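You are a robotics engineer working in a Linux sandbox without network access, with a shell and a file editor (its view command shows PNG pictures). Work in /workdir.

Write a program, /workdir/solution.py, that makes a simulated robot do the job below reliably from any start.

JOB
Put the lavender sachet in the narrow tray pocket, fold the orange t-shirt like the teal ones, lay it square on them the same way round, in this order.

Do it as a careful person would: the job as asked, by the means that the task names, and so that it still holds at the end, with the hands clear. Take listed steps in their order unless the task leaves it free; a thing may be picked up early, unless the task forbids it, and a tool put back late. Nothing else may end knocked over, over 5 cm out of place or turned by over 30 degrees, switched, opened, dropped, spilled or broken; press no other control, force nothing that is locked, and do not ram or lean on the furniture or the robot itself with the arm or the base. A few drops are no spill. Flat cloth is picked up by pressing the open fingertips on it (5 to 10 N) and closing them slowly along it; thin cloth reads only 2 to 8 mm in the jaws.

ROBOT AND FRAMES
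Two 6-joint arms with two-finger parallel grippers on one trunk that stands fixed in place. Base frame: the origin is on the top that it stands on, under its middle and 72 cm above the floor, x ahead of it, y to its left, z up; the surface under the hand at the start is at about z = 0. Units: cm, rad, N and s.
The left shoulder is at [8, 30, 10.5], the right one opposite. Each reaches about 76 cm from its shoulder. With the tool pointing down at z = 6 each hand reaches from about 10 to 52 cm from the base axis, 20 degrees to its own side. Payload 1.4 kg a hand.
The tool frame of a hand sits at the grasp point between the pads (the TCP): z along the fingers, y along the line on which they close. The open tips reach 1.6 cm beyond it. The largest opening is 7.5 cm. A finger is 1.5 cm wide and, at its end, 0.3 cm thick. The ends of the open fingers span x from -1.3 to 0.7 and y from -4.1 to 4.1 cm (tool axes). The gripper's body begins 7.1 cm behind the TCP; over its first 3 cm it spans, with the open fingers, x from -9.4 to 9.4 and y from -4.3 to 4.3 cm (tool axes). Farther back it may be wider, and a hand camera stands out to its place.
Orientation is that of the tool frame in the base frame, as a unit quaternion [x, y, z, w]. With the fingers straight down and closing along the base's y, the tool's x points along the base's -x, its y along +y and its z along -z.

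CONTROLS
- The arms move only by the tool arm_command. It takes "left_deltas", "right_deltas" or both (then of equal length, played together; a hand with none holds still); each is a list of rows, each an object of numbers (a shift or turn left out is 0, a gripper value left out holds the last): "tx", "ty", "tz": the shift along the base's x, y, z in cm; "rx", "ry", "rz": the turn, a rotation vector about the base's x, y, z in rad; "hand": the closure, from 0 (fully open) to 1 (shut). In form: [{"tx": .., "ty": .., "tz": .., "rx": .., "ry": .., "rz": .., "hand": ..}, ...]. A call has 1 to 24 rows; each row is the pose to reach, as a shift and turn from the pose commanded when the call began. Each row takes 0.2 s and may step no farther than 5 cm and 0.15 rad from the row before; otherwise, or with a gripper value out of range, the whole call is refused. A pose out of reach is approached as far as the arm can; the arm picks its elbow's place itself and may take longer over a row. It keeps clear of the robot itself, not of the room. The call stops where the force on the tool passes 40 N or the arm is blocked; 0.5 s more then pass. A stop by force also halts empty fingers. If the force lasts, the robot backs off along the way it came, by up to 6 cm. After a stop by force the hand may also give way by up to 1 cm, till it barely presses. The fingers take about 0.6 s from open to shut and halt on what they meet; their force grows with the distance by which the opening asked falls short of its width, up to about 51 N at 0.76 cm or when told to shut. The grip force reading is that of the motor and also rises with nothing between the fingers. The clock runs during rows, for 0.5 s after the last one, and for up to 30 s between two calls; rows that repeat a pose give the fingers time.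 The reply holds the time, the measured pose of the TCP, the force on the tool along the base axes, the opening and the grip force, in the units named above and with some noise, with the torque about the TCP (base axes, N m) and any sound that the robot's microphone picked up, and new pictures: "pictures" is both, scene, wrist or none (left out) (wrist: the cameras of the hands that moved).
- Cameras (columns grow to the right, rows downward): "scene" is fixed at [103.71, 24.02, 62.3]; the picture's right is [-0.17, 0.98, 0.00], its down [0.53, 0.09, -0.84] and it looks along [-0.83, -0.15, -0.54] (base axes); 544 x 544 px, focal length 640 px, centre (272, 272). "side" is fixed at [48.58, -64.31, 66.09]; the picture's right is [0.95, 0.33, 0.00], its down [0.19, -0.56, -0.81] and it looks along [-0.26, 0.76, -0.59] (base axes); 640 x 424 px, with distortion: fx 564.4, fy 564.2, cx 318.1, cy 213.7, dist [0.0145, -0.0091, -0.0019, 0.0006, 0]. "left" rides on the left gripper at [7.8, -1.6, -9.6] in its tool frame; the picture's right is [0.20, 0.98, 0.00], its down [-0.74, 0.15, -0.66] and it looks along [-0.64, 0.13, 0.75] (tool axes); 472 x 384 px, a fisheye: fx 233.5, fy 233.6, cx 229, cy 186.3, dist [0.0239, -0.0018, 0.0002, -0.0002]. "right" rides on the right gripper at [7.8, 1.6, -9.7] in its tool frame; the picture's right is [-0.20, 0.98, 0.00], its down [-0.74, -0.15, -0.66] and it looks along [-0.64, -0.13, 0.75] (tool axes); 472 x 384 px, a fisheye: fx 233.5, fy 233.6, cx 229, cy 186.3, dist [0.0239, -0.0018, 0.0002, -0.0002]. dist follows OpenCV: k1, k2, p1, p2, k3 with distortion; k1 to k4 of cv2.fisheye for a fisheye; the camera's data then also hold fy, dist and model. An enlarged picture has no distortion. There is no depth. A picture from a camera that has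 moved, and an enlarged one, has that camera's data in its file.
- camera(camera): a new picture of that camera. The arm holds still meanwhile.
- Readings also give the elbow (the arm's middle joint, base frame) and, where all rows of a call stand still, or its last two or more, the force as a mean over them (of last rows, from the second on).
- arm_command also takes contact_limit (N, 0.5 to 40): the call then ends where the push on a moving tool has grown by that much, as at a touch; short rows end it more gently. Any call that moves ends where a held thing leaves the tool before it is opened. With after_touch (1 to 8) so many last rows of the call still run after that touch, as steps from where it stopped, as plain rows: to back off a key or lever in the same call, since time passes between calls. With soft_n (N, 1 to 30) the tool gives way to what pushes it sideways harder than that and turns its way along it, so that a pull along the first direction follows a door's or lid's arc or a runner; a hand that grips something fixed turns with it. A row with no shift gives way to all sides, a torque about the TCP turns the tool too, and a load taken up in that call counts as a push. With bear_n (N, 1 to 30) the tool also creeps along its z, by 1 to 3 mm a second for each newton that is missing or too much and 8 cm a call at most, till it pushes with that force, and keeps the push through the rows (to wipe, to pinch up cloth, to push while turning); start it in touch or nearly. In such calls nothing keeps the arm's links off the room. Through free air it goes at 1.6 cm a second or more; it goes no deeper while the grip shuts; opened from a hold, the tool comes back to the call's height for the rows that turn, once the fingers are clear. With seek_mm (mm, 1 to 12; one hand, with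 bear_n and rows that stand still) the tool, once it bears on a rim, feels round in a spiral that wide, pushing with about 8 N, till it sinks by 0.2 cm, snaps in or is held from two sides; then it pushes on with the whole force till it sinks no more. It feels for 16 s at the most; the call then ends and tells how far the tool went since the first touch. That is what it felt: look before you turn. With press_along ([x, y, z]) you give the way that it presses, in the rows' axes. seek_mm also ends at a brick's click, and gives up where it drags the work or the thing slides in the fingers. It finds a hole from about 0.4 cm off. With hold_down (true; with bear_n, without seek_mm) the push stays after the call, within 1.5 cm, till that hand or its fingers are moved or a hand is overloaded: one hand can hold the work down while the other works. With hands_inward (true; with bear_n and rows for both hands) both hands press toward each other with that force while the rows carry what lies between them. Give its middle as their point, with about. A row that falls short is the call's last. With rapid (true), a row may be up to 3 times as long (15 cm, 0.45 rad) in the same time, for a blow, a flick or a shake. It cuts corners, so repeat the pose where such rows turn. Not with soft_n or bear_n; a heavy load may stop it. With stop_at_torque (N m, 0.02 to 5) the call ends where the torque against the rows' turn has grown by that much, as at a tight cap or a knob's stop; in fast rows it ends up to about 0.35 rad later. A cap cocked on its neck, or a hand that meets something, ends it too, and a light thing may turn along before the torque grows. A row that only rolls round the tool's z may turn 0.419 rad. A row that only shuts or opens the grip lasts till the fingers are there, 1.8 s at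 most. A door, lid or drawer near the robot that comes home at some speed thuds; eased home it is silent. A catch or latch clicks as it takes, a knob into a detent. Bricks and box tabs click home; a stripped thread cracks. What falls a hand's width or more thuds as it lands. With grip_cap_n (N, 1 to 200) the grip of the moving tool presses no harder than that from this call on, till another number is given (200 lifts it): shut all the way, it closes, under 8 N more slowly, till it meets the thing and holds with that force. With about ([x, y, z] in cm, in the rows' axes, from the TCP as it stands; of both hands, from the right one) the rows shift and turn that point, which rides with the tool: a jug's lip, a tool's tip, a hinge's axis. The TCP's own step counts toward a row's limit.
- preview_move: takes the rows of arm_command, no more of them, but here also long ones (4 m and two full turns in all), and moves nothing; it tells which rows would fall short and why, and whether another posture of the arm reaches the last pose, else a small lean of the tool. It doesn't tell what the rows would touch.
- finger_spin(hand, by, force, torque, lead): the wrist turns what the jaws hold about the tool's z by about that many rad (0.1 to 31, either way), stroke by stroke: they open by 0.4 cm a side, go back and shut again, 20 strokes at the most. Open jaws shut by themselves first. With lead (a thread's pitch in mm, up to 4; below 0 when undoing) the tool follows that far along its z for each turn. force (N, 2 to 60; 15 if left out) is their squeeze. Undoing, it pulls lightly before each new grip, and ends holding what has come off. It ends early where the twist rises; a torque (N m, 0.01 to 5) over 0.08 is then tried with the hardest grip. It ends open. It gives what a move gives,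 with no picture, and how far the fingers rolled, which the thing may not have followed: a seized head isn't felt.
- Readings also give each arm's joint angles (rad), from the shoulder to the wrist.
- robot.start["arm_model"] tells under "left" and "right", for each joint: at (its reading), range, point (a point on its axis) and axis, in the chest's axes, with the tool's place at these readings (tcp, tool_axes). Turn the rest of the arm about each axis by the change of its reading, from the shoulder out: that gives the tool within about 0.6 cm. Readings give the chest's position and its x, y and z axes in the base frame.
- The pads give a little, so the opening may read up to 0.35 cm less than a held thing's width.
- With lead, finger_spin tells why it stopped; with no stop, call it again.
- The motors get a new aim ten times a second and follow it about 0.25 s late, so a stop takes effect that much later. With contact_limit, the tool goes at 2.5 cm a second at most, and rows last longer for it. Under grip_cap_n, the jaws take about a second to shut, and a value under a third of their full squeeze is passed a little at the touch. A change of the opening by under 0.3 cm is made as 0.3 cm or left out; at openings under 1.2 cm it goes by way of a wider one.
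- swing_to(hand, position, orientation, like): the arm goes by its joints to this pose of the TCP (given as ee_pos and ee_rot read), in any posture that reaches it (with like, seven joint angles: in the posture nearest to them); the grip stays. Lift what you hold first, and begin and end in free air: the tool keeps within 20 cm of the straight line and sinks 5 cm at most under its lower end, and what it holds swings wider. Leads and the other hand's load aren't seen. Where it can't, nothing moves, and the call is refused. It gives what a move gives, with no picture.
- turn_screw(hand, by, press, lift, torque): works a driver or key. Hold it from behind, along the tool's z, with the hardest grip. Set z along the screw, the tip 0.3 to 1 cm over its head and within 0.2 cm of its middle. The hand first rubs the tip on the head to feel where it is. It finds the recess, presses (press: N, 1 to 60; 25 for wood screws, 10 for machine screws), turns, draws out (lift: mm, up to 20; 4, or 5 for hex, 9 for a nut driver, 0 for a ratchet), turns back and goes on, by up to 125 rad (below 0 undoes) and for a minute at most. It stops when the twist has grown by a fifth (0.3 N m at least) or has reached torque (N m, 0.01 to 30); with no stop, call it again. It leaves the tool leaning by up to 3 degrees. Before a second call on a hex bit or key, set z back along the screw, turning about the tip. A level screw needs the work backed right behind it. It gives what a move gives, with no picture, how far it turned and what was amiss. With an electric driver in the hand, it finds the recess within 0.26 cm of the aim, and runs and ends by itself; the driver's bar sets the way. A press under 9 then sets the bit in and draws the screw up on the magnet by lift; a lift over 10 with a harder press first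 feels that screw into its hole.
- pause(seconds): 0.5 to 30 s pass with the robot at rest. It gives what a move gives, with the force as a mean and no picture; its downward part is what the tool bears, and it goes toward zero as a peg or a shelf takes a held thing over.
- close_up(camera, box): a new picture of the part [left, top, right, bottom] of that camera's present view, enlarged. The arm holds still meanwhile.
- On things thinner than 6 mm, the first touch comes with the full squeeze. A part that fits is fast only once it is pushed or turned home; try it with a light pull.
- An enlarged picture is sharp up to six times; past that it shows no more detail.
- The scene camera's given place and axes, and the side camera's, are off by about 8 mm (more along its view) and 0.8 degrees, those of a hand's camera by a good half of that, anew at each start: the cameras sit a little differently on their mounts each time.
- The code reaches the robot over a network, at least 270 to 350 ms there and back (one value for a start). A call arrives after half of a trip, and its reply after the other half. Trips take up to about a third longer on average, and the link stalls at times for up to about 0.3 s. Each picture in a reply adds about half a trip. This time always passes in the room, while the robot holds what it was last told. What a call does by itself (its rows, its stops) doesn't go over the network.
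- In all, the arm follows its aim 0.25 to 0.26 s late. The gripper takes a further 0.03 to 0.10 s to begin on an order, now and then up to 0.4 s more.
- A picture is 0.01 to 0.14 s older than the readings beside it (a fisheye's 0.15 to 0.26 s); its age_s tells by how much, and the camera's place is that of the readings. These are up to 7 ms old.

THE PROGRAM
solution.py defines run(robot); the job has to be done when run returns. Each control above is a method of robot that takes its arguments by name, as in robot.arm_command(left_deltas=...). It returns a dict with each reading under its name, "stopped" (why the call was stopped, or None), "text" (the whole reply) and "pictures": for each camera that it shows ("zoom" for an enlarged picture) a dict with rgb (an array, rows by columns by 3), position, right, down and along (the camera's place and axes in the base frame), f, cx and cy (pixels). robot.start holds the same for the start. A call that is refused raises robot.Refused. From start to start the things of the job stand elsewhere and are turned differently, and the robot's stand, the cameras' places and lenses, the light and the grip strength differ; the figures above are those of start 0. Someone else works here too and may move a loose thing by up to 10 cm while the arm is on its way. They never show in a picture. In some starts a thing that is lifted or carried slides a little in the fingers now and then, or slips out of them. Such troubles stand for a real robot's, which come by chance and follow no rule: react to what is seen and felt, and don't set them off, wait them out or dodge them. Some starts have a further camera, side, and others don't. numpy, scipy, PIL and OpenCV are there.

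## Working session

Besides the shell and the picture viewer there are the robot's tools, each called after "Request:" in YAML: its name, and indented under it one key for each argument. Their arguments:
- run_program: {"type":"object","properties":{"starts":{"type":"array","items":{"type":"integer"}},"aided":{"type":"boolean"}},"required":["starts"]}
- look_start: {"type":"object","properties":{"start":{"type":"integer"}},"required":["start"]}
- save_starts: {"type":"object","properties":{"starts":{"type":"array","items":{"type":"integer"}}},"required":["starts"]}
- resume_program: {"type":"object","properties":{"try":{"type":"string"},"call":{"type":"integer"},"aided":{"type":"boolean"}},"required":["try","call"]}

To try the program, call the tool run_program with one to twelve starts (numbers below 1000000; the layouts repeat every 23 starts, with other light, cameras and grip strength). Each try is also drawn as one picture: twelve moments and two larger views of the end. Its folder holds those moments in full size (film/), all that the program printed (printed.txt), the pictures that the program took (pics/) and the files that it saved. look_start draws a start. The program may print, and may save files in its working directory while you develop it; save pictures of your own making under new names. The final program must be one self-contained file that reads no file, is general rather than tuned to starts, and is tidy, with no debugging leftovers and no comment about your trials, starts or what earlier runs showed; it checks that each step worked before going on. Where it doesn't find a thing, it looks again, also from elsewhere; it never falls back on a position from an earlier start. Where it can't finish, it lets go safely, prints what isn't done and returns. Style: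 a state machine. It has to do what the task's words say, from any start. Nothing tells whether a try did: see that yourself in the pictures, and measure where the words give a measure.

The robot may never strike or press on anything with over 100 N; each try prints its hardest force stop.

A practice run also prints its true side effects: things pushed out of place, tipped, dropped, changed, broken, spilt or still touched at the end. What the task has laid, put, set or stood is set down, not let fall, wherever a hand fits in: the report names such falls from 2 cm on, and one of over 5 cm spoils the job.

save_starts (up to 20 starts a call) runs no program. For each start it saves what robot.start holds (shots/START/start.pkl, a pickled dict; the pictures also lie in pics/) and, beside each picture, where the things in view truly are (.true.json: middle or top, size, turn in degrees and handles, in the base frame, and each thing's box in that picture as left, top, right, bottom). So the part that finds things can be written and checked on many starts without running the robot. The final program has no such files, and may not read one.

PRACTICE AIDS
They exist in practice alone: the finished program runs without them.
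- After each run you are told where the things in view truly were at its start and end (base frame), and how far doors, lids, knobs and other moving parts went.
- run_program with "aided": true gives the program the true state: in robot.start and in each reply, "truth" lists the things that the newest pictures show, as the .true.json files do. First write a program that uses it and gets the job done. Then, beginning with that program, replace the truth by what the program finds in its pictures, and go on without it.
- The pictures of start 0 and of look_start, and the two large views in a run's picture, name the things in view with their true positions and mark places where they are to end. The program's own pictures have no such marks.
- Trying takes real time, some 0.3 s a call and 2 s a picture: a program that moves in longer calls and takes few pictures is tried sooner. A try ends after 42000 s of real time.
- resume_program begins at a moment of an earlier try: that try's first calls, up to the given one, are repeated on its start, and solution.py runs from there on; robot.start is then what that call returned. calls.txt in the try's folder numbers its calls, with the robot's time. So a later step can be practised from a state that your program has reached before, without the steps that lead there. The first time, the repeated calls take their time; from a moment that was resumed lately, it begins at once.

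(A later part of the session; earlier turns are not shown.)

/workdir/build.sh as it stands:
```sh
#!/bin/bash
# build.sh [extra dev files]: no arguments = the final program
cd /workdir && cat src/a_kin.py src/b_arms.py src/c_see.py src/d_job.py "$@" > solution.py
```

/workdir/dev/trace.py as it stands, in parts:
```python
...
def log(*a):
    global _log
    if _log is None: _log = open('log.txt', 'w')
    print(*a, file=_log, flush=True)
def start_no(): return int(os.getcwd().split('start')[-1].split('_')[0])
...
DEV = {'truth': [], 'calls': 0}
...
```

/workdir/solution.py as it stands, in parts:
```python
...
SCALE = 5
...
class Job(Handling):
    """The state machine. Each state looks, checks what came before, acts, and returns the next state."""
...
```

```bash
cd /workdir && sed -n 470,606p src/d_job.py; cat dev/mock2.py; cat dev/v039.py; cat dev/trace.py
```

```text
    def sachet_stowed(self):
        self.done('sachet')
        self.park()
        self.find_table()
        return self.take_first_sleeve

    # ---- spreading the shirt

    def find_table(self):
        self.table_edge = self.eyes.scene(0.0).table_edge(self.lane) + 0.4
        x, beside_tray = GRID[..., 0], -self.tray.t(GRID)
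        self.table = (9 < x) & (x < self.table_edge - 1.2) & (13 < beside_tray) & (beside_tray < 80)

    def take_first_sleeve(self):
        """Lifts the sleeve that sticks out of the heap toward the tray, which draws the other one out."""
        outline, outward = self.overview(), heading(1.9)
        corner = outline.corner(outward, outline.middle(), 25)
        if corner is None:
            raise Trouble('no sleeve shows')
        inward = unit(self.overview(4.0).middle() - corner) - outward
        self.pinch({'left': Grip(corner, heading(2.05), inward, corner=True, bite=3.5, doubt=6.0, turned=[-1])})
        y = np.clip(corner[1] + 21, self.lane + 14, self.lane + 22)
        self.carry(self.shifted(['left'], lambda hand: np.zeros(2), 5.4, rows=2), {'left': To([32, y - 5, 16.5], tool(-0.6))},
                   {'left': To([33, y, 28.5], tool(-0.5))})
        return self.spread_by_sleeves

    def spread_by_sleeves(self):
        """Hangs the shirt between its sleeves and lays it down, the hem toward the robot."""
        around = self.arms.aim['left'][0][:2] - [3, 24]
        corner = self.scene_outline(0.3).corner(heading(-1.9), around, 11)
        if corner is None:
            raise Trouble("the second sleeve doesn't show")
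        self.pinch({'right': Grip(corner, heading(-2.2), heading(0.8), corner=True, bite=3.4, turned=[1])})
        far = min(55, self.table_edge - 3.5)
        self.carry(self.shifted(['right'], lambda hand: np.zeros(2), 5.4, rows=2),
                   self.abreast(28, 34, 30.5), self.abreast(24, 41, 38.5, rows=4))
        self.carry(self.abreast(30, 41, 27.5), self.abreast(far - 12, 41, 12.5), self.abreast(far, 41, 2.0))
        self.let_go({hand: np.zeros(2) for hand in HANDS})
        return self.spread_by_hem

    @staticmethod
    def near_corners(outline):
        """The two corners of the shirt that are nearest the robot, and the frame between them."""
        frame = Frame(outline.middle(), AHEAD)
        for _ in range(2):
            corners = {hand: outline.corner(unit(SIDE[hand] * frame.across - 1.2 * frame.along), frame.origin, 40) for hand in HANDS}
            if any(corner is None for corner in corners.values()) or norm(corners['left'] - corners['right']) < 9:
                raise Trouble("the hem's corners don't show")
            frame = Frame((corners['left'] + corners['right']) / 2, left_of(corners['right'] - corners['left']))
        return corners, frame

    @staticmethod
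    def far_end(outline, frame):
        if not outline.cloth.any():
            raise Trouble("the collar doesn't show")
        return Frame(frame.point(frame.s(GRID[largest(outline.cloth)]).max() - 1), frame.along)

    def shows_collar(self, outline, frame):
        return outline.seen[self.far_end(outline, frame).covers(GRID, (3.5, 15))].all()

    def view_of_collar(self, far_end):
        hand = 'left' if self.lane > 0 else 'right'
        above = To(at(far_end.origin, 6), tool(angle(far_end.along)), WIDE_OPEN)
        self.arms.move({hand: above, OTHER[hand]: self.parked(OTHER[hand])}, look=True)
        return self.hand_view(hand, far_end.origin, 0.3)

    def collar_points(self, outline, frame):
        """The two points of the collar, which reach farthest along the frame. A hand looks if they may be out of sight."""
        if not self.shows_collar(outline, frame):
            outline.add(self.view_of_collar(self.far_end(outline, frame)), self.table)
        points = {hand: outline.corner(frame.along, self.far_end(outline, frame).point(0, SIDE[hand] * COLLAR), 4.5) for hand in HANDS}
        if any(point is None for point in points.values()):
            raise Trouble("the collar doesn't show")
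        return points

    def measure(self, outline):
        """Sets the spread shirt's frame, from the middle of its hem toward its collar, and tells whether it lies flat."""
        _, hem = self.near_corners(outline)
        sides = [[outline.edge(hem.point(s, SIDE[hand] * 15), SIDE[hand] * hem.across, 6) for hand in HANDS] for s in range(6, 21, 3)]
        sides = np.array([pair for pair in sides if all(edge is not None for edge in pair)])
        if len(sides) < 2:
            raise Trouble("the shirt's sides don't show")
        waist, width = sides.mean((0, 1)), np.median(norm(sides[:, 0] - sides[:, 1]))
        collar = self.collar_points(outline, Frame(waist, hem.along))
        neck, spread = (collar['left'] + collar['right']) / 2, collar['left'] - collar['right']
        axis = Frame(waist, neck - waist)
        middle = axis.point(axis.s(hem.origin))
        edge = outline.edge(middle, -axis.along, half=6)
        self.shirt = Frame(middle if edge is None else edge, axis.along)
        return width > 27.5 and self.shirt.s(neck) > 39.0 and abs(spread @ axis.along) < 2.6

    def spread_by_hem(self):
        """Hangs the shirt by the corners of its hem and draws it over the table's edge onto the table, the collar last."""
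        corners, hem = self.near_corners(self.overview())
        grips = first_workable(self.pinch_attitudes, [
            {hand: Grip(corners[hand], SIDE[hand] * hem.across - hem.along, 0.5 * hem.along - SIDE[hand] * hem.across,
                        corner=True, offset=up * hem.along, doubt=6.0, turned=[SIDE[hand]]) for hand in HANDS}
            for up in (0.7, 2.0, 3.3, 4.6)])
        self.pinch(grips)
        for hand in HANDS:
            self.eyes.calibrate(corners[hand], grips[hand].point, 0.3)
        self.lane = min(np.clip(-9, self.beside_pile(34), self.beside_pile(32.2)), 3)
        up, span = grips['right'].offset @ hem.along - 0.7, 26.5
        last = self.table_edge - SHIRT_LENGTH
        near = up + max(np.clip(last - 1.7, 13.5, 17.0), min(clear_of_base(self.lane - 8, 12.5) + 5.6, last + 0.7),
                        clear_of_base(self.lane - span / 2, 12.0))
        ends = self.abreast(near, span, 1.4)
        R = self.arms.choose({hand: ([np.array(ends[hand].p)], *attitudes(0.2 * AHEAD - [0, SIDE[hand]], turned=[SIDE[hand]], firm=0.3))
                              for hand in HANDS})

        def beyond_edge(by, z, rows=1):
            reach = min(farthest_x(hand, self.lane + SIDE[hand] * span / 2, z - up) for hand in HANDS)
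            return self.abreast(min(self.table_edge + by, reach), span, z - up, rows=rows)

        self.carry(self.shifted(HANDS, lambda hand: 2 * hem.along, 6.4, rows=2), beyond_edge(-18, 28.5), beyond_edge(-1, 46),
                   beyond_edge(3.5, 44, 2), beyond_edge(4.5, 41.5, 2))
        self.carry(beyond_edge(0, 38.5, 2), self.abreast(near + 19, span, 17.3),
                   self.abreast(near + 6, span, 5.0, R), self.abreast(near, span, 1.4, R, rows=3))
        self.let_go({hand: np.zeros(2) for hand in HANDS})
        return self.check_flat

    def check_flat(self):
        flat = self.measure(self.overview())
        return self.sight_shirt if flat or self.visits[self.spread_by_hem] >= self.MOST_SPREADS else self.spread_by_hem

    def sight_shirt(self):
        """Lets the hands find the hem's corners and the collar's points, which sets the fixed camera right for the folding."""
        outline, shirt = self.overview(), self.shirt
        corners = self.near_corners(self.overview(0.8))[0]
        places = {hand: off_base(hand, at(corners[hand] + 2 * shirt.along, 5.5)) for hand in HANDS}
        self.approach({hand: To(p, tool(azimuth(hand, p) + 0.9 * SIDE[hand]), WIDE_OPEN) for hand, p in places.items()})
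        for hand, seen in corners.items():
            found = self.outline(self.hand_view(hand, seen, 0.8)).corner(unit(SIDE[hand] * shirt.across - 1.2 * shirt.along), seen, 6)
            if found is not None:
                self.eyes.calibrate(seen, found, 0.8, weight=4.0)
                corners[hand] = found
        if self.shows_collar(outline, shirt):
"""Kinematic stand-in with synthetic pictures; the shirt's shape is scripted from the job's state."""
import sys,pickle,json,os,time,io,contextlib,numpy as np,cv2
from scipy.spatial.transform import Rotation as Rot
sys.path[:0]=['/workdir']
import solution as S
EDGE={0:62,1:62,2:62,3:62,4:62,5:67,6:62,7:62,8:62,9:60,10:67,11:62,12:62,13:59,14:62,15:54.5,16:67,17:62,18:59,19:62,20:62,21:62,22:62}
def rect(c,yaw,l,w): f=S.Frame(c[:2],S.heading(yaw)); return np.array([f.point(a*l/2,b*w/2) for a,b in((1,1),(1,-1),(-1,-1),(-1,1))])
class Mock:
    class Refused(Exception): pass
    def __init__(s,n):
        s.n=n; s.start=pickle.load(open(f'/workdir/shots/{n}/start.pkl','rb')); s.T=json.load(open(f'/workdir/shots/{n}/pics/000_scene.true.json'))['things']; s.start['truth']=s.T
        s.t=0; s.cmd={h:(np.array(s.start[h+'_ee_pos']),Rot.from_quat(s.start[h+'_ee_rot'])) for h in S.HANDS}; s.notes={}; s.q={}; s.w={h:7.5 for h in S.HANDS}
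        s.mount={h:(s.cmd[h][1].inv().apply(np.array(s.start['pictures'][h]['position'])-s.cmd[h][0]),{k:s.cmd[h][1].inv().apply(s.start['pictures'][h][k]) for k in('right','down','along')}) for h in S.HANDS}
        get=lambda k:max((t for t in s.T if k in t['name']),key=lambda t:t.get('centre',[0,0,0])[2]); s.pile=get('teal'); s.sachet=dict(get('sachet')); s.heap=get('orange'); s.stage='heap'; s.folded=set(); s.rays={}
    def cloth(s):
        job=S.DEV['job']; y=job.lane
        if s.stage=='heap':
            c=np.array(s.heap['centre'][:2]); k=np.array(s.heap['own_corners'][2][:2]); d=S.unit(k-c); e=S.left_of(d)
            return np.array([k,c+4*d+7*e,c-9*d+6*e,c-9*d-6*e,c+4*d-7*e]),0
        if s.stage=='one': y=s.cmd['left'][0][1]-17; return np.array([[25,y-6.5],[34,y-6.5],[38,y+10],[25,y+10]]),0
        far=min(55,job.table_edge-3.5)
        if s.stage=='spread': return np.array([[far-26,y-15],[far-5,y-15],[far,y-23],[far,y+22],[far-5,y+15],[far-26,y+15]]),0
        if s.stage=='piled': return rect(s.pile['centre'],np.radians(s.pile['yaw']-90),22,18.5),6.5
        if s.stage=='half': return rect([s.hem+8,y],0,22.6,19.4),1
        side=lambda h:np.array(([[0,9.2],[38.7,9.2],[40.7,7.5],[42.5,5.3],[41.5,1]] if (h,1) in s.folded else ([[0,9.2],[10,9.5]] if (h,0) in s.folded else [[0,15]])+[[24,15],[24,19],[35,19],[40.7,7.5],[42.5,5.3],[41.5,1]]))*[1,S.SIDE[h]]
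        return np.vstack([side('left'),side('right')[::-1]])+[s.hem,y],0
    def render(s,name,box=None):
        p=dict(s.start['pictures'][name])
        if box:
            H,W=p['rgb'].shape[:2]; k=min(W/(box[2]-box[0]),H/(box[3]-box[1])); p.update(f=p['f']*k,cx=W/2+(p['cx']-(box[0]+box[2])/2)*k,cy=H/2+(p['cy']-(box[1]+box[3])/2)*k)
        if name in S.HANDS:
            c,R=s.cmd[name]; p['position']=c+R.apply(s.mount[name][0]); p.update({k:R.apply(v) for k,v in s.mount[name][1].items()})
        H,W=p['rgb'].shape[:2]; v,u=np.mgrid[:H,:W]; x,y=(u-p['cx'])/p['f'],(v-p['cy'])/p['f']; z=np.ones_like(x)
        if name in S.HANDS:
            td=np.hypot(x,y)+1e-9; t=td
            for _ in range(3): t=td/(1+p['dist'][0]*t*t+p['dist'][1]*t**4)
            x,y,z=x/td*np.sin(t),y/td*np.sin(t),np.cos(t)
        d=x[...,None]*np.array(p['right'])+y[...,None]*np.array(p['down'])+z[...,None]*np.array(p['along']); im=np.full((H,W,3),40,np.uint8); o=np.array(p['position'])-([0,0,S.droop(name,c)] if name in S.HANDS else 0)
        layers=[(np.array([[-10,-90],[EDGE[s.n%23],-90],[EDGE[s.n%23],90],[-10,90]]),0,(205,172,130)),(rect(s.pile['centre'],np.radians(s.pile['yaw']-90),22.1,17.5),3.8,(50,140,135)),
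                (rect(s.sachet['centre'],np.radians(s.sachet['yaw']),6.2,4),1.4,(150,125,190))]
        if 'job' in S.DEV: layers.append((*s.cloth(),(220,135,75)))
        for poly,h,col in layers:
            k=(h-o[2])/np.minimum(d[...,2],-1e-3); g=((o[:2]+k[...,None]*d[...,:2]+[20,100])*8).astype(np.float32)
            m=np.zeros((1600,900),np.uint8); cv2.fillPoly(m,[np.round((poly+[20,100])*8).astype(np.int32)],1)
            im[cv2.remap(m,np.clip(g,-5,3000),None,cv2.INTER_NEAREST)>0]=col
        p['rgb']=np.clip(im+np.random.normal(0,2,im.shape),0,255).astype(np.uint8); return p
    def arm_command(s,pictures=None,**k):
        r={'stopped':None,'text':'','truth':s.T}; old=dict(s.cmd); n=max(len(k.get(h+'_deltas',[])) for h in old); assert n<=24; st=S.DEV['state']
        for i in range(n):
            tips={}
            for h in old:
                if h+'_deltas' in k:
                    w=k[h+'_deltas'][i]; p=old[h][0]+[w['tx'],w['ty'],w['tz']]; R=Rot.from_rotvec([w['rx'],w['ry'],w['rz']])*old[h][1]
                    assert np.linalg.norm(p-s.cmd[h][0])<=5 and (R*s.cmd[h][1].inv()).magnitude()<=.15,(st,h,i); s.cmd[h]=(p,R)
                    was=s.w[h]; s.w[h]=max(7.5*(1-w['hand']),4.1 if st=='stow_sachet' else .3); tip=p+1.6*R.as_matrix()[:,2]
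                    if st=='stow_sachet' and was<4.2<s.w[h]: s.sachet.update(centre=tip,yaw=np.degrees(S.angle(R.as_matrix()[:,0])))
                    if st=='take_first_sleeve' and was<.31 and tip[2]>20: s.stage='one'
                    if was<.31<s.w[h]:
                        if st=='spread_by_sleeves': s.stage='spread'
                        if st=='spread_by_hem': s.stage='flat'; s.hem=tip[0]-2.2
                        if st=='fold_sides': s.folded.add((h,int(tip[0]-s.hem>22)))
                        if st=='fold_in_half': s.stage='half'; s.hem=tip[0]+0.6
                        if st=='unfold': s.stage='flat'
                        if st=='stack': s.stage='piled'
                    if s.w[h]<.31<was: s.grabbed=dict(getattr(s,'grabbed',{}),**{h:tip[1]})
                M=s.cmd[h][1].as_matrix(); tips[h]=(s.cmd[h][0]+1.6*M[:,2],M); q=S.joints(h,*tips[h])
                if not ((q>S.Q_LOW-.02)&(q<S.Q_HIGH+.02)).all() and s.t>1: s.notes[st+' reach '+h[0]]=tips[h][0].round(0).tolist()
                if h in s.q and abs(q-s.q[h]).max()>.5: s.notes[st+' jump '+h[0]]=round(float(abs(q-s.q[h]).max()),2)
                s.q[h]=q
            g=S.gap(*(S.spheres(h,*tips[h]) for h in S.HANDS))
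            if g<1.0: s.notes[st+' gap']=min(round(float(g),1),s.notes.get(st+' gap',9))
        for h in old: r.update({h+'_ee_pos':s.cmd[h][0].round(2).tolist(),h+'_ee_rot':s.cmd[h][1].as_quat(),h+'_force':[0,0,0],h+'_grip_width':round(max(s.w[h],.7*(st=='stack')),2)})
        r['pictures']={c:s.render(c) for c in (['scene'] if pictures in('scene','both') else [])+[h for h in old if pictures in('wrist','both') and h+'_deltas' in k]}
        s.t+=n*.2+.9; r['time_s']=s.t; return r
    def close_up(s,camera,box): s.t+=.55; return {'pictures':{'zoom':s.render(camera,box)}}
    def camera(s,camera): s.t+=.55; return {'pictures':{camera:s.render(camera)}}
def one(n):
    os.makedirs(f'/tmp/mock/start{n}',exist_ok=True); os.chdir(f'/tmp/mock/start{n}'); S._log=None; S.DEV.pop('job',0)
    m=Mock(n); t=time.time(); out=io.StringIO()
    with contextlib.redirect_stdout(out): S.run(m)
    return f"{n} sim {m.t:.0f} cpu {time.time()-t:.0f} {m.stage} {m.notes} {' | '.join(dict.fromkeys(out.getvalue().splitlines()))[:330]}"
if __name__=='__main__':
    import multiprocessing as mp
    with mp.Pool(2,maxtasksperchild=1) as P:
        for l in P.imap(one,[int(a) for a in sys.argv[1:]] or range(23)): print(l,flush=True)
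LIMIT = 420


# ================= dev trace (not part of the final program)
import json, os, time, traceback
_log = None
def wrap(a): return (a + math.pi) % (2 * math.pi) - math.pi
def log(*a):
    global _log
    if _log is None: _log = open('log.txt', 'w')
    print(*a, file=_log, flush=True)
def start_no(): return int(os.getcwd().split('start')[-1].split('_')[0])
r1 = lambda v: np.round(np.asarray(v, float), 1).tolist()
class Stop(BaseException): pass
LIMIT = 260
DEV = {'truth': [], 'calls': 0}
def true(name, top=False):
    c = [t for t in DEV['truth'] if name in t['name']]
    return max(c, key=lambda t: t.get('centre', [0, 0, 0])[2]) if c else None

_send = Arms.send
def send(self, rows, options):
    t = time.time(); n = max(map(len, rows.values()))
    g = gap(*(spheres(h, *(tuple(np.array([r[k] for r in rows[h]]) for k in (0, 1)) if h in rows else self.aim[h])) for h in HANDS)).min()
    try: _send(self, rows, options)
    except Trouble as e:
        log('  FAULT', e, '|', self.reading['text'][:300].replace('\n', ' ')); raise
    finally:
        r = self.reading
        if r.get('truth'): DEV['truth'] = r['truth']
        log(f"[{r['time_s']:.1f} real {time.time() - t:.0f}] n{n} gap{g:.1f}", *(f"{h[0]} cmd{r1(rows[h][-1][0])} at{r1(self.pose(h)[0])} Fz{r[h + '_force'][2]} w{self.width(h)}" for h in rows), '/'.join(r.get('pictures') or ()) if options.get('pictures') else '')
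    if r['time_s'] > LIMIT: raise Stop
Arms.send = send

class Counted:
    def __init__(self, robot): self._r = robot; self.start = robot.start; self.Refused = robot.Refused
    def _call(self, name, k):
        DEV['calls'] += 1; r = getattr(self._r, name)(**k)
        if r.get('truth'): DEV['truth'] = r['truth']
        if r.get('pictures'):
            log('  PIC', DEV['calls'], DEV.get('tag') or DEV.get('state'), k.get('camera', '-'), *r['pictures'])
            if name == 'close_up' and k['camera'] not in HANDS and true('orange'): log('TRUTH', DEV.get('tag') or DEV.get('state'), DEV['job'].arms.reading['time_s'], DEV['calls'], json.dumps(true('orange')))
        return r
    def arm_command(self, **k): return self._call('arm_command', k)
    def close_up(self, **k): return self._call('close_up', k)
    def pause(self, **k): return self._call('pause', k)
    def camera(self, **k): return self._call('camera', k)

def film(job, tag, points, camera='side'):
    pics = job.arms.robot.start['pictures']; camera = camera if camera in pics else 'scene'
    p = dict(pics[camera]); p['position'] = np.array(p['position']); u = project(p, np.array(points, float)); size = np.array(p['rgb'].shape[1::-1])
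    DEV['tag'] = tag; job.arms.robot.close_up(camera=camera, box=[int(v) for v in (*np.clip(u.min(0), 0, size - 61), *np.clip(u.max(0), 60, size - 1))]); DEV['tag'] = None

_close = Handling.look_closely
def look_closely(self, hand, grip, z=0.2, farther=0.0):
    seen = grip.point; o = _close(self, hand, grip, z, farther); s = true('orange'); R = self.arms.aim[hand][1]; err = ''
    if grip.corner and s:
        oc = np.array(s['own_corners'])[:, :2]; i = norm(oc - grip.point).argmin(); err = f'corner{i} scene_err {r1(seen - oc[i])} wrist_err {r1(grip.point - oc[i])}'
    log('  GRIP', hand, r1(grip.point), 'moved', r1(grip.point - seen), err, 'yaw', round(math.degrees(angle(-R[:, 0]))), 'z', np.round(R[:, 2], 2).tolist()); return o
Handling.look_closely = look_closely

_pile = Job.set_pile
def set_pile(self, pile):
    _pile(self, pile); t = true('teal'); po = true('pocket')
    if t and po:
        f = Frame(t['centre'][:2], heading(math.radians(t['yaw'] - 90))); c = pile.point(-PILE[0] / 2)
        log('  PILE err s', r1(f.s(c)), 't', r1(f.t(c)), 'yaw', r1(math.degrees(wrap(angle(pile.along) - angle(f.along)))), 'pocket', r1(f.s(self.pocket.origin) - f.s(np.array(po['top'][:2]))))
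Job.set_pile = set_pile

_measure = Job.measure
def measure(self, outline):
    c = _measure(self, outline); s = true('orange')
    log('  MEASURE hem', r1(self.shirt.origin), 'dir', r1(math.degrees(angle(self.shirt.along))), 'flat', c, 'area', round(area(outline.cloth)),
        'neck s,t', s and r1([self.shirt.s(np.array(s['neck'][:2])), self.shirt.t(np.array(s['neck'][:2]))]))
    return c
Job.measure = measure

_half = Job.half_width
def half_width(self, outline, hand, stations):
    v = _half(self, outline, hand, stations); log('  half_width', hand, stations, v and r1(v)); return v
Job.half_width = half_width

_extents = Job.extents
def extents(frame, points):
    v = _extents(frame, points); log('  extents', r1(v)); return v
Job.extents = staticmethod(extents)

_collar = Job.collar_points
def collar_points(self, outline, frame):
    v = _collar(self, outline, frame); log('  collar', [r1([frame.s(p), frame.t(p)]) for p in v.values()]); return v
Job.collar_points = collar_points

_pocket = Job.find_pocket
def find_pocket(self):
    _pocket(self); po = true('pocket')
    if po:
        f = Frame(po['top'][:2], heading(math.radians(po['yaw'] - 90))); log('  POCKET err s', r1(f.s(self.pocket.origin)), 'yaw', r1(math.degrees(wrap(angle(self.pocket.along) - angle(f.along)))))
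Job.find_pocket = find_pocket

_hem = Job.hem_offset
def hem_offset(self, outline, frame):
    t = _hem(self, outline, frame); s = true('orange'); err = ''
    if s:
        c = np.array(s['corners'])[:, :2]; c = c[np.argsort(frame.s(c))[:2]]; err = f'true {r1(np.sort(frame.t(c)))}'
    log('  HEM', r1([0, t]), 'width', r1(self.hem_width), err); return t
Job.hem_offset = hem_offset

_table = Job.find_table
def find_table(self):
    _table(self); log('  EDGE', r1(self.table_edge))
Job.find_table = find_table

_sh = Job.shoulders
def shoulders(self, outline, collar):
    v = _sh(self, outline, collar); log('  SHOULDERS', [r1([self.shirt.s(p), self.shirt.t(p)]) for p in v.values()]); return v
Job.shoulders = shoulders

_cal = Eyes.calibrate
def calibrate(self, seen, found, z, weight=1.0):
    s = true('orange'); err = ''
    if s and z < 1:
        oc = np.array(s['own_corners'] + [s['neck']])[:, :2]; i = norm(oc - found).argmin(); err = f'corner{i} wrist_err {r1(found - oc[i])}'
    log('  CAL', r1(seen), 'moved', r1(found - seen), 'w', weight, err); _cal(self, seen, found, z, weight)
Eyes.calibrate = calibrate

def att(R):
    return f"yaw{round(math.degrees(angle(-R[:, 0])))} z{np.round(R[:, 2], 2).tolist()} y{np.round(R[:, 1], 2).tolist()}"

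_pinch = Handling.pinch
def pinch(self, grips, **k):
    try: return _pinch(self, grips, **k)
    finally:
        if k: log('  BLIND', *(f"{h[0]} st{r1([self.shirt.s(g.point), self.shirt.t(g.point)])} off{r1(norm(np.atleast_1d(g.offset)))} rock{g.rock:.2f} {att(self.arms.aim[h][1])}" for h, g in grips.items()))
Handling.pinch = pinch

def traced(name):
    f = getattr(Job, name)
    def g(self):
        DEV['state'] = name; log('STATE', name, 'frame', self.shirt and r1([*self.shirt.origin, math.degrees(angle(self.shirt.along))]))
        try: return f(self)
        except Trouble as e: log('TROUBLE', name, e); DEV['touched'] = True; raise
        except Exception: log('CRASH', traceback.format_exc()); raise
    g.__name__ = name; setattr(Job, name, g)

def verdict():
    s, t, sa, po = true('orange'), true('teal'), true('sachet'), true('pocket')
    if not (s and t): return
    f = Frame(t['centre'][:2], heading(math.radians(t['yaw'] - 90))); q = np.array(s['corners'] + s['own_corners'] + [s['neck']])
    log('END', json.dumps(DEV['truth'])); t0 = DEV['teal0']
    log('TEAL moved', r1(np.array(t['centre']) - t0['centre']), t['yaw'] - t0['yaw'])
    log('VERDICT s', r1(f.s(q[:4, :2])), 't', r1(f.t(q[:4, :2])), 'top', s['top_z'], 'neck', r1([f.s(q[8, :2]), f.t(q[8, :2]), q[8, 2]]), 'own', [r1([f.s(p[:2]), f.t(p[:2]), p[2]]) for p in q[4:8]])

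def variants(job, n): pass

def run(robot):
    DEV['truth'] = robot.start.get('truth', []); DEV['teal0'] = true('teal')
    try:
        job = DEV['job'] = Job(Counted(robot)); variants(job, start_no()); log('CAMERA', job.eyes.fixed)
        for name in ('survey', 'stow_sachet', 'check_sachet', 'take_first_sleeve', 'spread_by_sleeves', 'spread_by_hem', 'check_flat', 'sight_shirt', 'fold_sides', 'fold_in_half', 'check_fold', 'stack', 'smooth', 'check_stack'):
            if name in vars(Job) and getattr(Job, name).__qualname__.startswith('Job') or name in DEV.get('retrace', ()): traced(name)
        job.run()
    except Stop: log('STOP'); print('time limit')
    except Exception as e: log('CRASH', traceback.format_exc()); print('crash', str(e)[:80])
    verdict()
```

```bash
cd /workdir && cat > dev/v043.py <<'EOF'
LIMIT = 460
_fb = Job.find_bulges
def find_bulges(self, points):
    log('  BULGES', _fb(self, points), 'area', area_of(points))
    if self.visits[self.tuck_in]: return {}
    return {1: 9, -1: -9} if start_no() % 2 else {1: -9, -1: 9}
area_of = lambda p: round(len(p) / SCALE ** 2)
Job.find_bulges = find_bulges
DEV['retrace'] = ()
EOF
./build.sh dev/trace.py dev/v043.py && time OMP_NUM_THREADS=1 python dev/mock2.py; cp final_042.py solution.py; grep -h BULGES /tmp/mock/start*/log.txt | sort | uniq -c
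```

```text
0 sim 297 cpu 14 piled {} Done.
1 sim 297 cpu 15 piled {} Done.
2 sim 299 cpu 12 piled {} Done.
3 sim 298 cpu 11 piled {} Done.
4 sim 300 cpu 14 piled {} Done.
5 sim 297 cpu 13 piled {} Done.
6 sim 302 cpu 15 piled {} Done.
7 sim 300 cpu 13 piled {} Done.
8 sim 300 cpu 13 piled {} Done.
9 sim 300 cpu 14 piled {} Done.
10 sim 298 cpu 14 piled {} Done.
11 sim 297 cpu 14 piled {} Done.
12 sim 300 cpu 11 piled {} Done.
13 sim 302 cpu 15 piled {} Done.
14 sim 298 cpu 10 piled {} Done.
15 sim 305 cpu 13 piled {} Done.
16 sim 298 cpu 10 piled {} Done.
17 sim 301 cpu 10 piled {} Done.
18 sim 297 cpu 13 piled {} Done.
19 sim 300 cpu 12 piled {} Done.
20 sim 300 cpu 12 piled {} Done.
21 sim 306 cpu 11 piled {} Done.
22 sim 296 cpu 13 piled {} Done.
      2   BULGES {} area 373
      1   BULGES {} area 378
      1   BULGES {} area 379
      2   BULGES {} area 389
      2   BULGES {} area 392
      2   BULGES {} area 396
      2   BULGES {} area 398
      4   BULGES {} area 400
      2   BULGES {} area 401
      4   BULGES {} area 403
      4   BULGES {} area 405
      2   BULGES {} area 408
      2   BULGES {} area 412
      2   BULGES {} area 413
      4   BULGES {} area 427
      2   BULGES {} area 435
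      2   BULGES {} area 437
      2   BULGES {} area 438
      2   BULGES {} area 445
      2   BULGES {} area 447
real	2m29.961s
user	4m23.567s
sys	0m22.797s
```

```bash
cd /workdir && grep -l -i "resum" dev/*.py *.py 2>/dev/null; ls runs | tail -30; cat src/b_arms.py; tail -25 runs/042_start1050/calls.txt | cut -c1-200; cat dev/end042.txt; cat dev/end041.txt
```

```text
040_start489
040_start490
040_start491
040_start492
040_start493
040_start494
041_start1012
041_start1013
041_start1014
041_start1015
041_start1016
041_start1017
041_start1018
041_start1019
041_start1020
041_start1021
041_start1022
041_start1023
042_start1035
042_start1036
042_start1037
042_start1039
042_start1040
042_start1042
042_start1044
042_start1048
042_start1049
042_start1050
042_start1055
042_start1056


# ---------------------------------------------------------------- motion

# One hand's goal in a step: what is None stays as it is, and the step takes at least `rows` rows.
To = namedtuple('To', 'p R jaws rows', defaults=(None, None, None, 1))
WIDE_OPEN, STRIDE, MOST_ROWS = 7.5, 4.7, 24


class Arms:
    """Moves the fingertips along straight lines, turning the hands where they must to stay clear."""

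    def __init__(self, robot):
        self.robot, self.reading, self.space = robot, dict(robot.start, pictures=dict(robot.start['pictures'])), Space()
        self.aim = {hand: self.pose(hand) for hand in HANDS}
        self.jaws = {hand: self.width(hand) for hand in HANDS}

    def pose(self, hand):
        R = Rotation.from_quat(self.reading[hand + '_ee_rot']).as_matrix()
        return np.array(self.reading[hand + '_ee_pos'], float) + TIP * R[:, 2], R

    def width(self, hand):
        return self.reading[hand + '_grip_width']

    def choose(self, wishes):
        resting = [spheres(hand, *self.aim[hand]) for hand in HANDS if hand not in wishes]
        return self.space.choose(wishes, *resting)

    def move(self, *steps, stride=STRIDE, look=False, **options):
        """Plays steps, each a dict of hand -> To; with `look`, the hands come to rest and take pictures."""
        rows = self.plan(steps, stride)
        if look:
            rows = {hand: poses + poses[-1:] * 2 for hand, poses in rows.items()}
        done, count = 0, max(map(len, rows.values()))
        while done < count:
            part = {hand: poses[done:done + MOST_ROWS] for hand, poses in rows.items()}
            try:
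                self.send(part, options | ({'pictures': 'wrist'} if look and done + MOST_ROWS >= count else {}))
                done += MOST_ROWS
            except Interrupted:
                distances = sum(norm(np.array([row[0] for row in poses]) - self.aim[hand][0]) for hand, poses in part.items())
                done += max(distances.argmin(), 1)

    def plan(self, steps, stride=STRIDE):
        hands = [hand for hand in HANDS if any(hand in step for step in steps)]
        rows = {hand: [(*self.aim[hand], self.jaws[hand])] for hand in hands}
        for step in steps:
            start = {hand: To(*rows[hand][-1]) for hand in hands}
            goal = {hand: To(*(a if b is None else b for a, b in zip(start[hand], step.get(hand, To())))) for hand in hands}
            ends = {hand: (np.array([goal[hand].p], float), np.array([goal[hand].R])) for hand in hands}
            self.make_feasible(ends, 0.02)
            shift = {hand: ends[hand][0][0] - start[hand].p for hand in hands}
            spin = {hand: turn_between(start[hand].R, ends[hand][1][0]) for hand in hands}
            n = math.ceil(max(max(goal[hand].rows, norm(shift[hand]) / stride, norm(spin[hand]) / 0.14) for hand in hands))
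            f = np.arange(1, n + 1)[:, None] / n
            line = {hand: (start[hand].p + f * shift[hand], turn(f * spin[hand]) @ start[hand].R) for hand in hands}
            self.make_feasible(line, 0.0)
            for hand in hands:
                rows[hand] += zip(*line[hand], start[hand].jaws + f[:, 0] * (goal[hand].jaws - start[hand].jaws))
        return self.subdivided(rows)

    def make_feasible(self, poses, margin):
        """Turns the hands in rows of poses as far as needed; the arm that reaches less far gives way."""
        order = sorted(poses, key=lambda hand: -norm(poses[hand][0][-1, :2] - BASE[hand]))
        second = OTHER[order[0]]
        other = spheres(second, *poses.get(second, self.aim[second]))
        if second in poses:
            other[:, SHOULDER.stop - 1:, 2] = 1000.0
        for hand in order:
            ps, Rs = poses[hand]
            for i in np.nonzero(~self.space.allows(hand, ps, Rs, margin, other))[0]:
                Rs[i] = self.space.fit(hand, ps[i], Rs[i], margin, other[i] if other.ndim == 3 else other)
            other = spheres(hand, ps, Rs)

    @staticmethod
    def subdivided(rows):
        """Splits rows that turn farther than the robot accepts."""
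        out = {hand: [] for hand in rows}
        for i in range(1, max(map(len, rows.values()))):
            spin = {hand: turn_between(poses[i - 1][1], poses[i][1]) for hand, poses in rows.items()}
            n = max(1, *(math.ceil(norm(v) / 0.148) for v in spin.values()))
            for hand, poses in rows.items():
                (p0, R0, jaws0), (p1, _, jaws1) = poses[i - 1:i + 1]
                for f in np.arange(1, n + 1) / n:
                    out[hand].append((p0 + f * (p1 - p0), turn(f * spin[hand]) @ R0, jaws0 + f * (jaws1 - jaws0)))
        return out

    def send(self, rows, options):
        deltas = {}
        for hand, poses in rows.items():
            p0, R0 = self.aim[hand]
            values = [(*(p - p0 - TIP * (R - R0)[:, 2]), *turn_between(R0, R), np.clip(1 - jaws / WIDE_OPEN, 0, 1))
                      for p, R, jaws in poses]
            deltas[hand + '_deltas'] = [dict(zip(('tx', 'ty', 'tz', 'rx', 'ry', 'rz', 'hand'), map(float, v))) for v in values]
        try:
            reply = self.robot.arm_command(**deltas, **options)
            fault = reply['stopped'] or ('a hand fell short' if 'out of reach' in reply['text'] else None)
        except self.robot.Refused as refusal:
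            reply, fault = self.robot.pause(seconds=0.5), str(refusal)
        self.reading.update(reply, pictures=dict(reply.get('pictures') or {}))
        for hand, poses in rows.items():
            if fault:
                gripping = self.jaws[hand] == poses[-1][2] == 0 or self.width(hand) < 1.2
                self.aim[hand], self.jaws[hand] = self.pose(hand), 0.0 if gripping else self.width(hand)
            else:
                self.aim[hand], self.jaws[hand] = poses[-1][:2], poses[-1][2]
        if fault:
            raise (Slipped if 'left the tool' in fault else Interrupted if 'broke the call off' in fault else Trouble)(fault)
82 220.5 s arm_command
83 220.9 s camera
84 221.5 s close_up
85 224.1 s arm_command
86 227.9 s arm_command
87 232.6 s arm_command
88 234.6 s arm_command
89 239.5 s arm_command
90 243.4 s arm_command
91 246.3 s arm_command
92 249.8 s arm_command
93 255.6 s arm_command
94 261.2 s arm_command
95 266.9 s arm_command
96 272.5 s arm_command
97 277.4 s arm_command
98 282.7 s arm_command
99 288.3 s arm_command
100 289.8 s arm_command
101 295.5 s arm_command
102 301.2 s arm_command
103 306.9 s arm_command
104 308.9 s arm_command
105 312.4 s arm_command
106 315.7 s arm_command
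{1035:(30.9,29.8,91,22.0,29.5),1036:(28.3,35.9,84,16.9,35.9),1037:(31.2,20.6,92,19.7,21.4),1039:(30.4,30.1,92,19.7,28.9),1040:(33.4,26.1,88,23.0,25.6),1042:(31.1,20.8,89,21.0,18.4),
1044:(30.8,18.8,90,21.1,19.2),1048:(25.9,38.8,90,14.7,38.3),1049:(28.7,35.4,91,18.4,35.2),1050:(25.6,44.9,90,15.1,47.4),1055:(29.0,40.2,87,17.8,40.3),1056:(30.9,18.8,90,21.6,17.5)}
{1012:(30.9,29.8,91,22.7,28.7),1013:(28.3,35.9,84,17.2,36.8),1014:(31.1,20.6,92,20.5,22.6),1015:(30.4,29.9,94,20.4,29.6),1016:(30.4,30.1,92,22.3,28.9),1017:(33.4,26.1,88,23.3,27.0),
1018:(30.0,30.0,90,18.9,29.3),1019:(31.1,20.8,89,20.5,17.4),1020:(30.3,29.8,92,19.2,29.5),1021:(30.8,18.8,90,24.6,18.5),1022:(33.5,25.1,88,21.8,25.5),1023:(29.5,29.5,89,19.5,29.6)}
```

```bash
cd /workdir && cat src/c_see.py
```

```text
# ---------------------------------------------------------------- vision

SCALE = 5
CORNER = np.array([0.0, -60.0])
GRID = CORNER + np.moveaxis(np.mgrid[:76 * SCALE, :124 * SCALE], 0, -1) / SCALE


def project(picture, points):
    """Pixels of base-frame points."""
    d = (points - picture['position']).astype(np.float32)
    x, y, z = (d @ np.float32(picture[axis]) for axis in ('right', 'down', 'along'))
    if picture.get('model') == 'fisheye':
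        r, k = np.hypot(x, y), picture['dist']
        t = np.arctan2(r, z)
        scale = t * (1 + k[0] * t ** 2 + k[1] * t ** 4) / np.maximum(r, 1e-6)
    else:
        scale = 1 / np.maximum(z, 1e-3)
    return np.stack([picture['cx'] + picture['f'] * scale * x, picture['cy'] + picture['f'] * scale * y], -1).astype(np.float32)


def disc(radius):
    return cv2.getStructuringElement(cv2.MORPH_ELLIPSE, (2 * radius + 1,) * 2)


def opened(mask, radius):
    return cv2.morphologyEx(mask.astype(np.uint8), cv2.MORPH_OPEN, disc(radius)) > 0


def closed(mask, radius):
    return cv2.morphologyEx(mask.astype(np.uint8), cv2.MORPH_CLOSE, disc(radius)) > 0


def grown(mask, radius):
    return cv2.dilate(mask.astype(np.uint8), disc(radius)) > 0


def largest(mask):
    count, labels, sizes, _ = cv2.connectedComponentsWithStats(mask.astype(np.uint8))
    return labels == 1 + sizes[1:, cv2.CC_STAT_AREA].argmax() if count > 1 else np.zeros(mask.shape, bool)


def area(mask):
    return mask.sum() / SCALE ** 2


def cells(mask, z):
    """The base-frame points of a mask's cells at height z; None for no mask."""
    return None if mask is None else np.insert(GRID[mask], 2, z, 1)


def sample(values, frame, s, t):
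    """Values of the grid at places in a frame."""
    indices = (frame.point(s[..., None], t[..., None]) - CORNER) * SCALE
    return cv2.remap(np.float32(values), np.float32(indices[..., ::-1]), None, cv2.INTER_LINEAR)


def mount_error(picture, p, R, opening):
    """How far a hand's camera sits from its reading, in tool axes, judged by the fingertips. None if they don't show."""
    depth, across = np.mgrid[-30:31, -20:21] * 0.05
    width, weight = 0.14 + 0.27 * np.maximum(depth, 0), 1 / (0.6 + abs(depth))
    finger = weight * ((depth > 0) & (abs(across) < width - 0.05))
    around = weight * ((depth > -0.45) & (abs(across) < width + 0.4) & ((depth < -0.05) | (abs(across) > width + 0.05)))
    wedge = np.float32(around / around.sum() - finger / finger.sum())
    brightness = np.log(np.float32(picture['rgb'][..., 0]) + 25)
    camera = R.T @ (picture['position'] - p)
    z, y = np.mgrid[3.6:-4:-0.05, -3:3:0.05]
    normal, offset, inner = 0.02 * np.eye(3), np.zeros(3), np.s_[:-35, 22:-22]
    for side in (-1, 1):
        tip = np.array([0.3, side * (opening / 2 + 0.2), 0.0])
        plane = tip + np.stack([0 * z, y, z], -1)
        patch = cv2.remap(brightness, project(picture, p + plane @ R.T), None, cv2.INTER_LINEAR)
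        score = cv2.filter2D(patch, -1, wedge)[inner]
        best = np.unravel_index(score.argmax(), score.shape)
        if score[best] < 0.25:
            return None
        ray = unit(plane[inner][best] - camera)
        across_ray = np.eye(3) - np.outer(ray, ray)
        normal, offset = normal + across_ray, offset + across_ray @ (tip - camera)
    error = np.linalg.solve(normal, offset)
    return error if norm(error) < 2.5 else None


class View:
    """A picture redrawn from above on the level plane at height z. A hand's view is truest under its fingertips."""

    def __init__(self, picture, z, fingertips=None):
        self.camera, self.z = picture['position'], z
        pixels = project(picture, np.dstack([GRID, np.full(GRID.shape[:2], z)]))
        self.seen = ((pixels > 1) & (pixels < np.array(picture['rgb'].shape[1::-1]) - 2)).all(-1)
        self.distance = np.full(GRID.shape[:2], 15.0)
        if fingertips is not None:
            self.distance = norm(GRID - fingertips[:2])
            self.seen &= self.distance < 30
        if picture.get('model') == 'fisheye':
            self.seen &= norm(pixels - [picture['cx'], picture['cy']]) < 1.05 * picture['f']
        smooth = cv2.GaussianBlur(np.float32(picture['rgb']) / 255, (0, 0), 0.7)
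        self.rgb = cv2.remap(smooth, pixels, None, cv2.INTER_LINEAR)
        self.light, self.red, self.yellow = np.moveaxis(cv2.cvtColor(self.rgb, cv2.COLOR_RGB2Lab), -1, 0)
        self.warm = self.seen & (self.yellow > 6) & (self.light > 20) & (self.red > -10)

    def glare(self, where):
        """The share of a part of the view that is too bright for the camera."""
        part = self.warm & where
        return np.mean(self.rgb[part, 0] > 0.99) if part.any() else 0.0

    def patch(self, colour, least_area):
        """The largest patch in which `colour` is positive, or None."""
        mask = largest(closed(opened(self.seen & (colour > 0), 1), 5))
        return ndimage.binary_fill_holes(mask) if area(mask) > least_area else None

    def sachet(self):
        """Frame along the lavender sachet, or None."""
        wood = np.median(self.yellow[self.warm]) if self.warm.any() else 20.0
        purple = np.minimum(self.red - 5, 0.5 * self.red - self.yellow - 12)
        core = self.patch(purple, 5)
        if core is None:
            return None
        cool = np.minimum(0.3 * (wood - 20), 3) + 0.3 * self.red - self.yellow
        lit = grown(core, 12) & (self.light > 0.5 * np.median(self.light[core]))
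        mask = self.patch(np.where(lit, np.minimum(cool, self.red - 2), -1), 12)
        if mask is None or area(mask) > 60:
            return None
        centre, (a, b), degrees = cv2.minAreaRect(np.float32(GRID[opened(mask, 2)]))
        return Frame(centre, heading(math.radians(degrees + 90 * (a < b))))

    def pile(self):
        """Frame at the middle of the teal pile's far edge, pointing away from the robot, or None."""
        mask = self.patch(-self.red - 0.2 * self.yellow - 7, 80)
        if mask is None:
            return None
        points = GRID[mask]
        cut = grown(~self.seen, 2)[mask]
        frame = Frame(points.mean(0), [1, 0])
        for _ in range(3):
            s, t = frame.s(points), frame.t(points)
            far = np.median([s[abs(t - lane) < 0.3].max(initial=-99) for lane in np.arange(-4, 4.1, 0.5)])
            rows = [(row - far, abs(s - row) < 0.25) for row in far - np.arange(3.5, 20.0, 0.5)]
            middles = [(row, (t[on].max() + t[on].min()) / 2) for row, on in rows
                       if on.any() and not cut[on].any() and np.ptp(t[on]) > 14]
            if len(middles) < 8:
                return None
            slope, offset = np.polyfit(*np.transpose(middles), 1)
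            frame = Frame(frame.point(far, offset), frame.along + slope * frame.across)
        return frame

    def pocket(self, guess):
        """Frame across the tray's pocket, fitted to its two long walls, or None. Their tops are lighter than their insides."""
        s, t = np.mgrid[-6:6.01:0.1, -9:9.01:0.4]
        light = np.where(self.seen, np.log(self.light + 8), np.nan)
        width, best, found = 58, 0.1, None
        shifts = s[width // 2 + 2:-width // 2 - 2, 0]
        for swerve in np.arange(-0.15, 0.151, 0.01):
            frame = Frame(guess.origin, guess.along + swerve * guess.across)
            patch = sample(light, frame, s, t)
            rise = np.nan_to_num(np.clip(patch[4:] - patch[:-4], -0.15, 0.15)).mean(1)
            near, far = -rise[:-width], rise[width:]
            score = np.minimum(near + far, 3 * np.minimum(near, far) + 0.05) * (abs(shifts) < 2.2)
            if score.max() > best:
                best, found = score.max(), Frame(frame.point(shifts[score.argmax()]), frame.along)
        return found

    def table_edge(self, y):
        """The x at which the table top ends around this y, or else the farthest x in sight."""
        strip = abs(GRID[0, :, 1] - y) < 14
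        light, seen = np.log(self.light[:, strip] + 5), self.seen[:, strip]
        for row in range(47 * SCALE, len(GRID) - SCALE):
            columns = seen[row + SCALE]
            if columns.sum() < 3 * SCALE:
                break
            before, after = np.median(light[row - 6:row, columns], 0), light[row + 1:row + SCALE, columns].max(0)
            if np.median(before - after) > 0.1:
                break
        return GRID[row, 0, 0]

    def shirt(self, table):
        """Mask of the orange shirt, or None if it can't be told from the wood. `table` masks the open table."""
        if area(self.warm & table) < 60:
            return None
        bright = np.percentile(self.light[self.warm & table], 70)
        clipped = np.clip(2 * self.glare(table) - 0.7, 0, 1)
        tone = cv2.GaussianBlur((1 - 0.8 * clipped) * self.red + (0.15 + 0.65 * clipped) * self.yellow, (0, 0), 0.8)
        values = tone[self.warm & table & (self.light > 0.65 * bright)]
        wood, orange = np.percentile(values, [8, 98])
        for _ in range(6):
            limit = wood + max(0.42 * (orange - wood), 5.5)
            if area(values > limit) < 8:
                return None
            wood, orange = np.median(values[values <= limit]), np.median(values[values > limit])
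        limit += 0.22 * clipped * (orange - wood)
        sure = opened(self.warm & (self.light > np.where(table, 0.25, 0.72) * bright) & (tone > limit), 1)
        sure &= largest(grown(sure & table, 6)) | ~table
        # Glare gives cloth and wood the same colour; there the cloth's shadow line decides.
        glare = self.rgb[..., 0] > 0.955 * np.percentile(self.rgb[..., 0][self.warm], 99.8)
        doubtful = grown(sure, 2) | (self.warm & grown(glare, 2) & grown(sure, 18))
        markers = np.where(sure, 2, np.where(doubtful, 0, 1)).astype(np.int32)
        cv2.watershed((self.rgb * 255).astype(np.uint8), markers)
        return ndimage.binary_fill_holes(largest(opened(closed(markers == 2, 2), 2)))


class Outline:
    """The shirt's outline, pieced together from the views taken since it was last touched."""

    def __init__(self):
        self.cloth, self.seen = np.zeros((2, *GRID.shape[:2]), bool)
        self.distance = np.full(GRID.shape[:2], np.inf)

    def add(self, view, table):
        cloth = view.shirt(table)
        if cloth is None:
            return
        known = cloth | (view.seen & ~grown(table & opened(~view.warm, 2), 2))
        self.seen |= view.seen
        better = known & (view.distance <= self.distance)
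        self.cloth[better], self.distance[better] = cloth[better], view.distance[better]

    def rim(self, wanted):
        """The best seen of the outline's points for which `wanted` holds."""
        bare = ~self.cloth & np.isfinite(self.distance)
        rim = largest(opened(self.cloth, 2)) & grown(opened(bare, 2), 2)
        points, distance = GRID[rim], self.distance[rim]
        keep = wanted(points)
        return points[keep & (distance < distance[keep].min() + 9)] if keep.any() else points[keep]

    def corner(self, outward, near, radius):
        """The point within `radius` of `near` that lies farthest outward, or None."""
        points = self.rim(lambda p: norm(p - near) < radius)
        if len(points) < 10:
            return None
        reach = points @ outward
        return points[reach > reach.max() - 0.25].mean(0)

    def edge(self, near, outward, reach=5.0, half=1.5):
        """Where the line through `near` leaves the cloth in the direction `outward`, or None."""
        frame = Frame(near, outward)
        points = self.rim(lambda p: frame.covers(p, (2 * reach, 2 * half)))
        lane = np.floor(frame.t(points) * 2.5)
        outermost = [frame.s(points[lane == i]).max() for i in np.unique(lane)]
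        return frame.point(np.median(outermost)) if len(outermost) >= 2.5 * half else None

    def middle(self):
        return GRID[largest(self.cloth)].mean(0)


class Eyes:
    """Gives views from the newest pictures, with the cameras' places corrected by what has been seen."""

    def __init__(self, arms):
        self.arms, self.mount_errors, self.sightings = arms, {hand: [] for hand in HANDS}, []
        # Seen from the side or from behind, the arms hide the work, so the other fixed camera may be the better one.
        askew = {name: abs(angle(-self.picture(name)['along'])) + handicap
                 for name, handicap in (('scene', 0.0), ('side', 0.5)) if name in arms.reading['pictures']}
        self.fixed = min(askew, key=askew.get)
        self.fixed_position, self.correction = self.picture(self.fixed)['position'], np.eye(3)
        for hand in HANDS:
            self.note_mount(hand)

    def picture(self, camera, points=None):
        """A camera's picture since the last move; with points, an enlarged one of them, exposed for that part alone."""
        robot, pictures, key = self.arms.robot, self.arms.reading['pictures'], camera if points is None else (camera, 'enlarged')
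        if key not in pictures and points is None:
            pictures[key] = robot.camera(camera=camera)['pictures'][camera]
        elif key not in pictures:
            whole = self.picture(camera)
            pixels, size = project(whole, points), np.array(whole['rgb'].shape[1::-1])
            box = *np.clip(pixels.min(0), 0, size - 61), *np.clip(pixels.max(0), 60, size - 1)
            pictures[key] = robot.close_up(camera=camera, box=[int(v) for v in box])['pictures']['zoom']
        return pictures[key] | {name: np.array(pictures[key][name], float) for name in ('position', 'right', 'down', 'along')}

    def forget(self):
        self.arms.reading['pictures'] = {}

    def note_mount(self, hand):
        error = mount_error(self.picture(hand), *self.arms.pose(hand), self.arms.width(hand)) if self.arms.jaws[hand] > 2 else None
        if error is not None:
            self.mount_errors[hand].append(error)

    def hand(self, hand, z, part=None):
        """The view from a hand, or an enlarged one of the part of the table that `part` masks."""
        if part is None:
            self.note_mount(hand)
        picture, (p, R) = self.picture(hand, cells(part, z)), self.arms.pose(hand)
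        picture['position'] += R @ np.median(self.mount_errors[hand] or [np.zeros(3)], 0) - droop(hand, p) * UP
        return View(picture, z, p)

    def scene_turn(self):
        """The small turn of the fixed camera that best explains where the hands found what it showed."""
        seen, found, weights = map(np.array, zip(*self.sightings, *((axis, axis, 0.15) for axis in np.eye(3))))
        misfit = 0.0
        for _ in range(3):
            rotation = Rotation.align_vectors(found, seen, weights / (1 + (misfit / 0.03) ** 2))[0]
            misfit = norm(rotation.apply(seen) - found)
        return rotation.as_matrix()

    def scene(self, z, part=None):
        """The view from the fixed camera, or an enlarged one of the part of the table that `part` masks."""
        self.correction = self.scene_turn()
        points = None if part is None else self.fixed_position + (cells(part, z) - self.fixed_position) @ self.correction
        picture = self.picture(self.fixed, points)
        return View(picture | {axis: self.correction @ picture[axis] for axis in ('right', 'down', 'along')}, z)

    def calibrate(self, seen, found, z, weight=1.0):
        """Takes a point at height z as the fixed camera last showed it and as a hand's camera found it."""
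        seen, found = (at(xy, z) - self.fixed_position for xy in (seen, found))
        if norm(seen - found) < 7.0:
            self.sightings.append((unit(seen @ self.correction), unit(found), weight))
```

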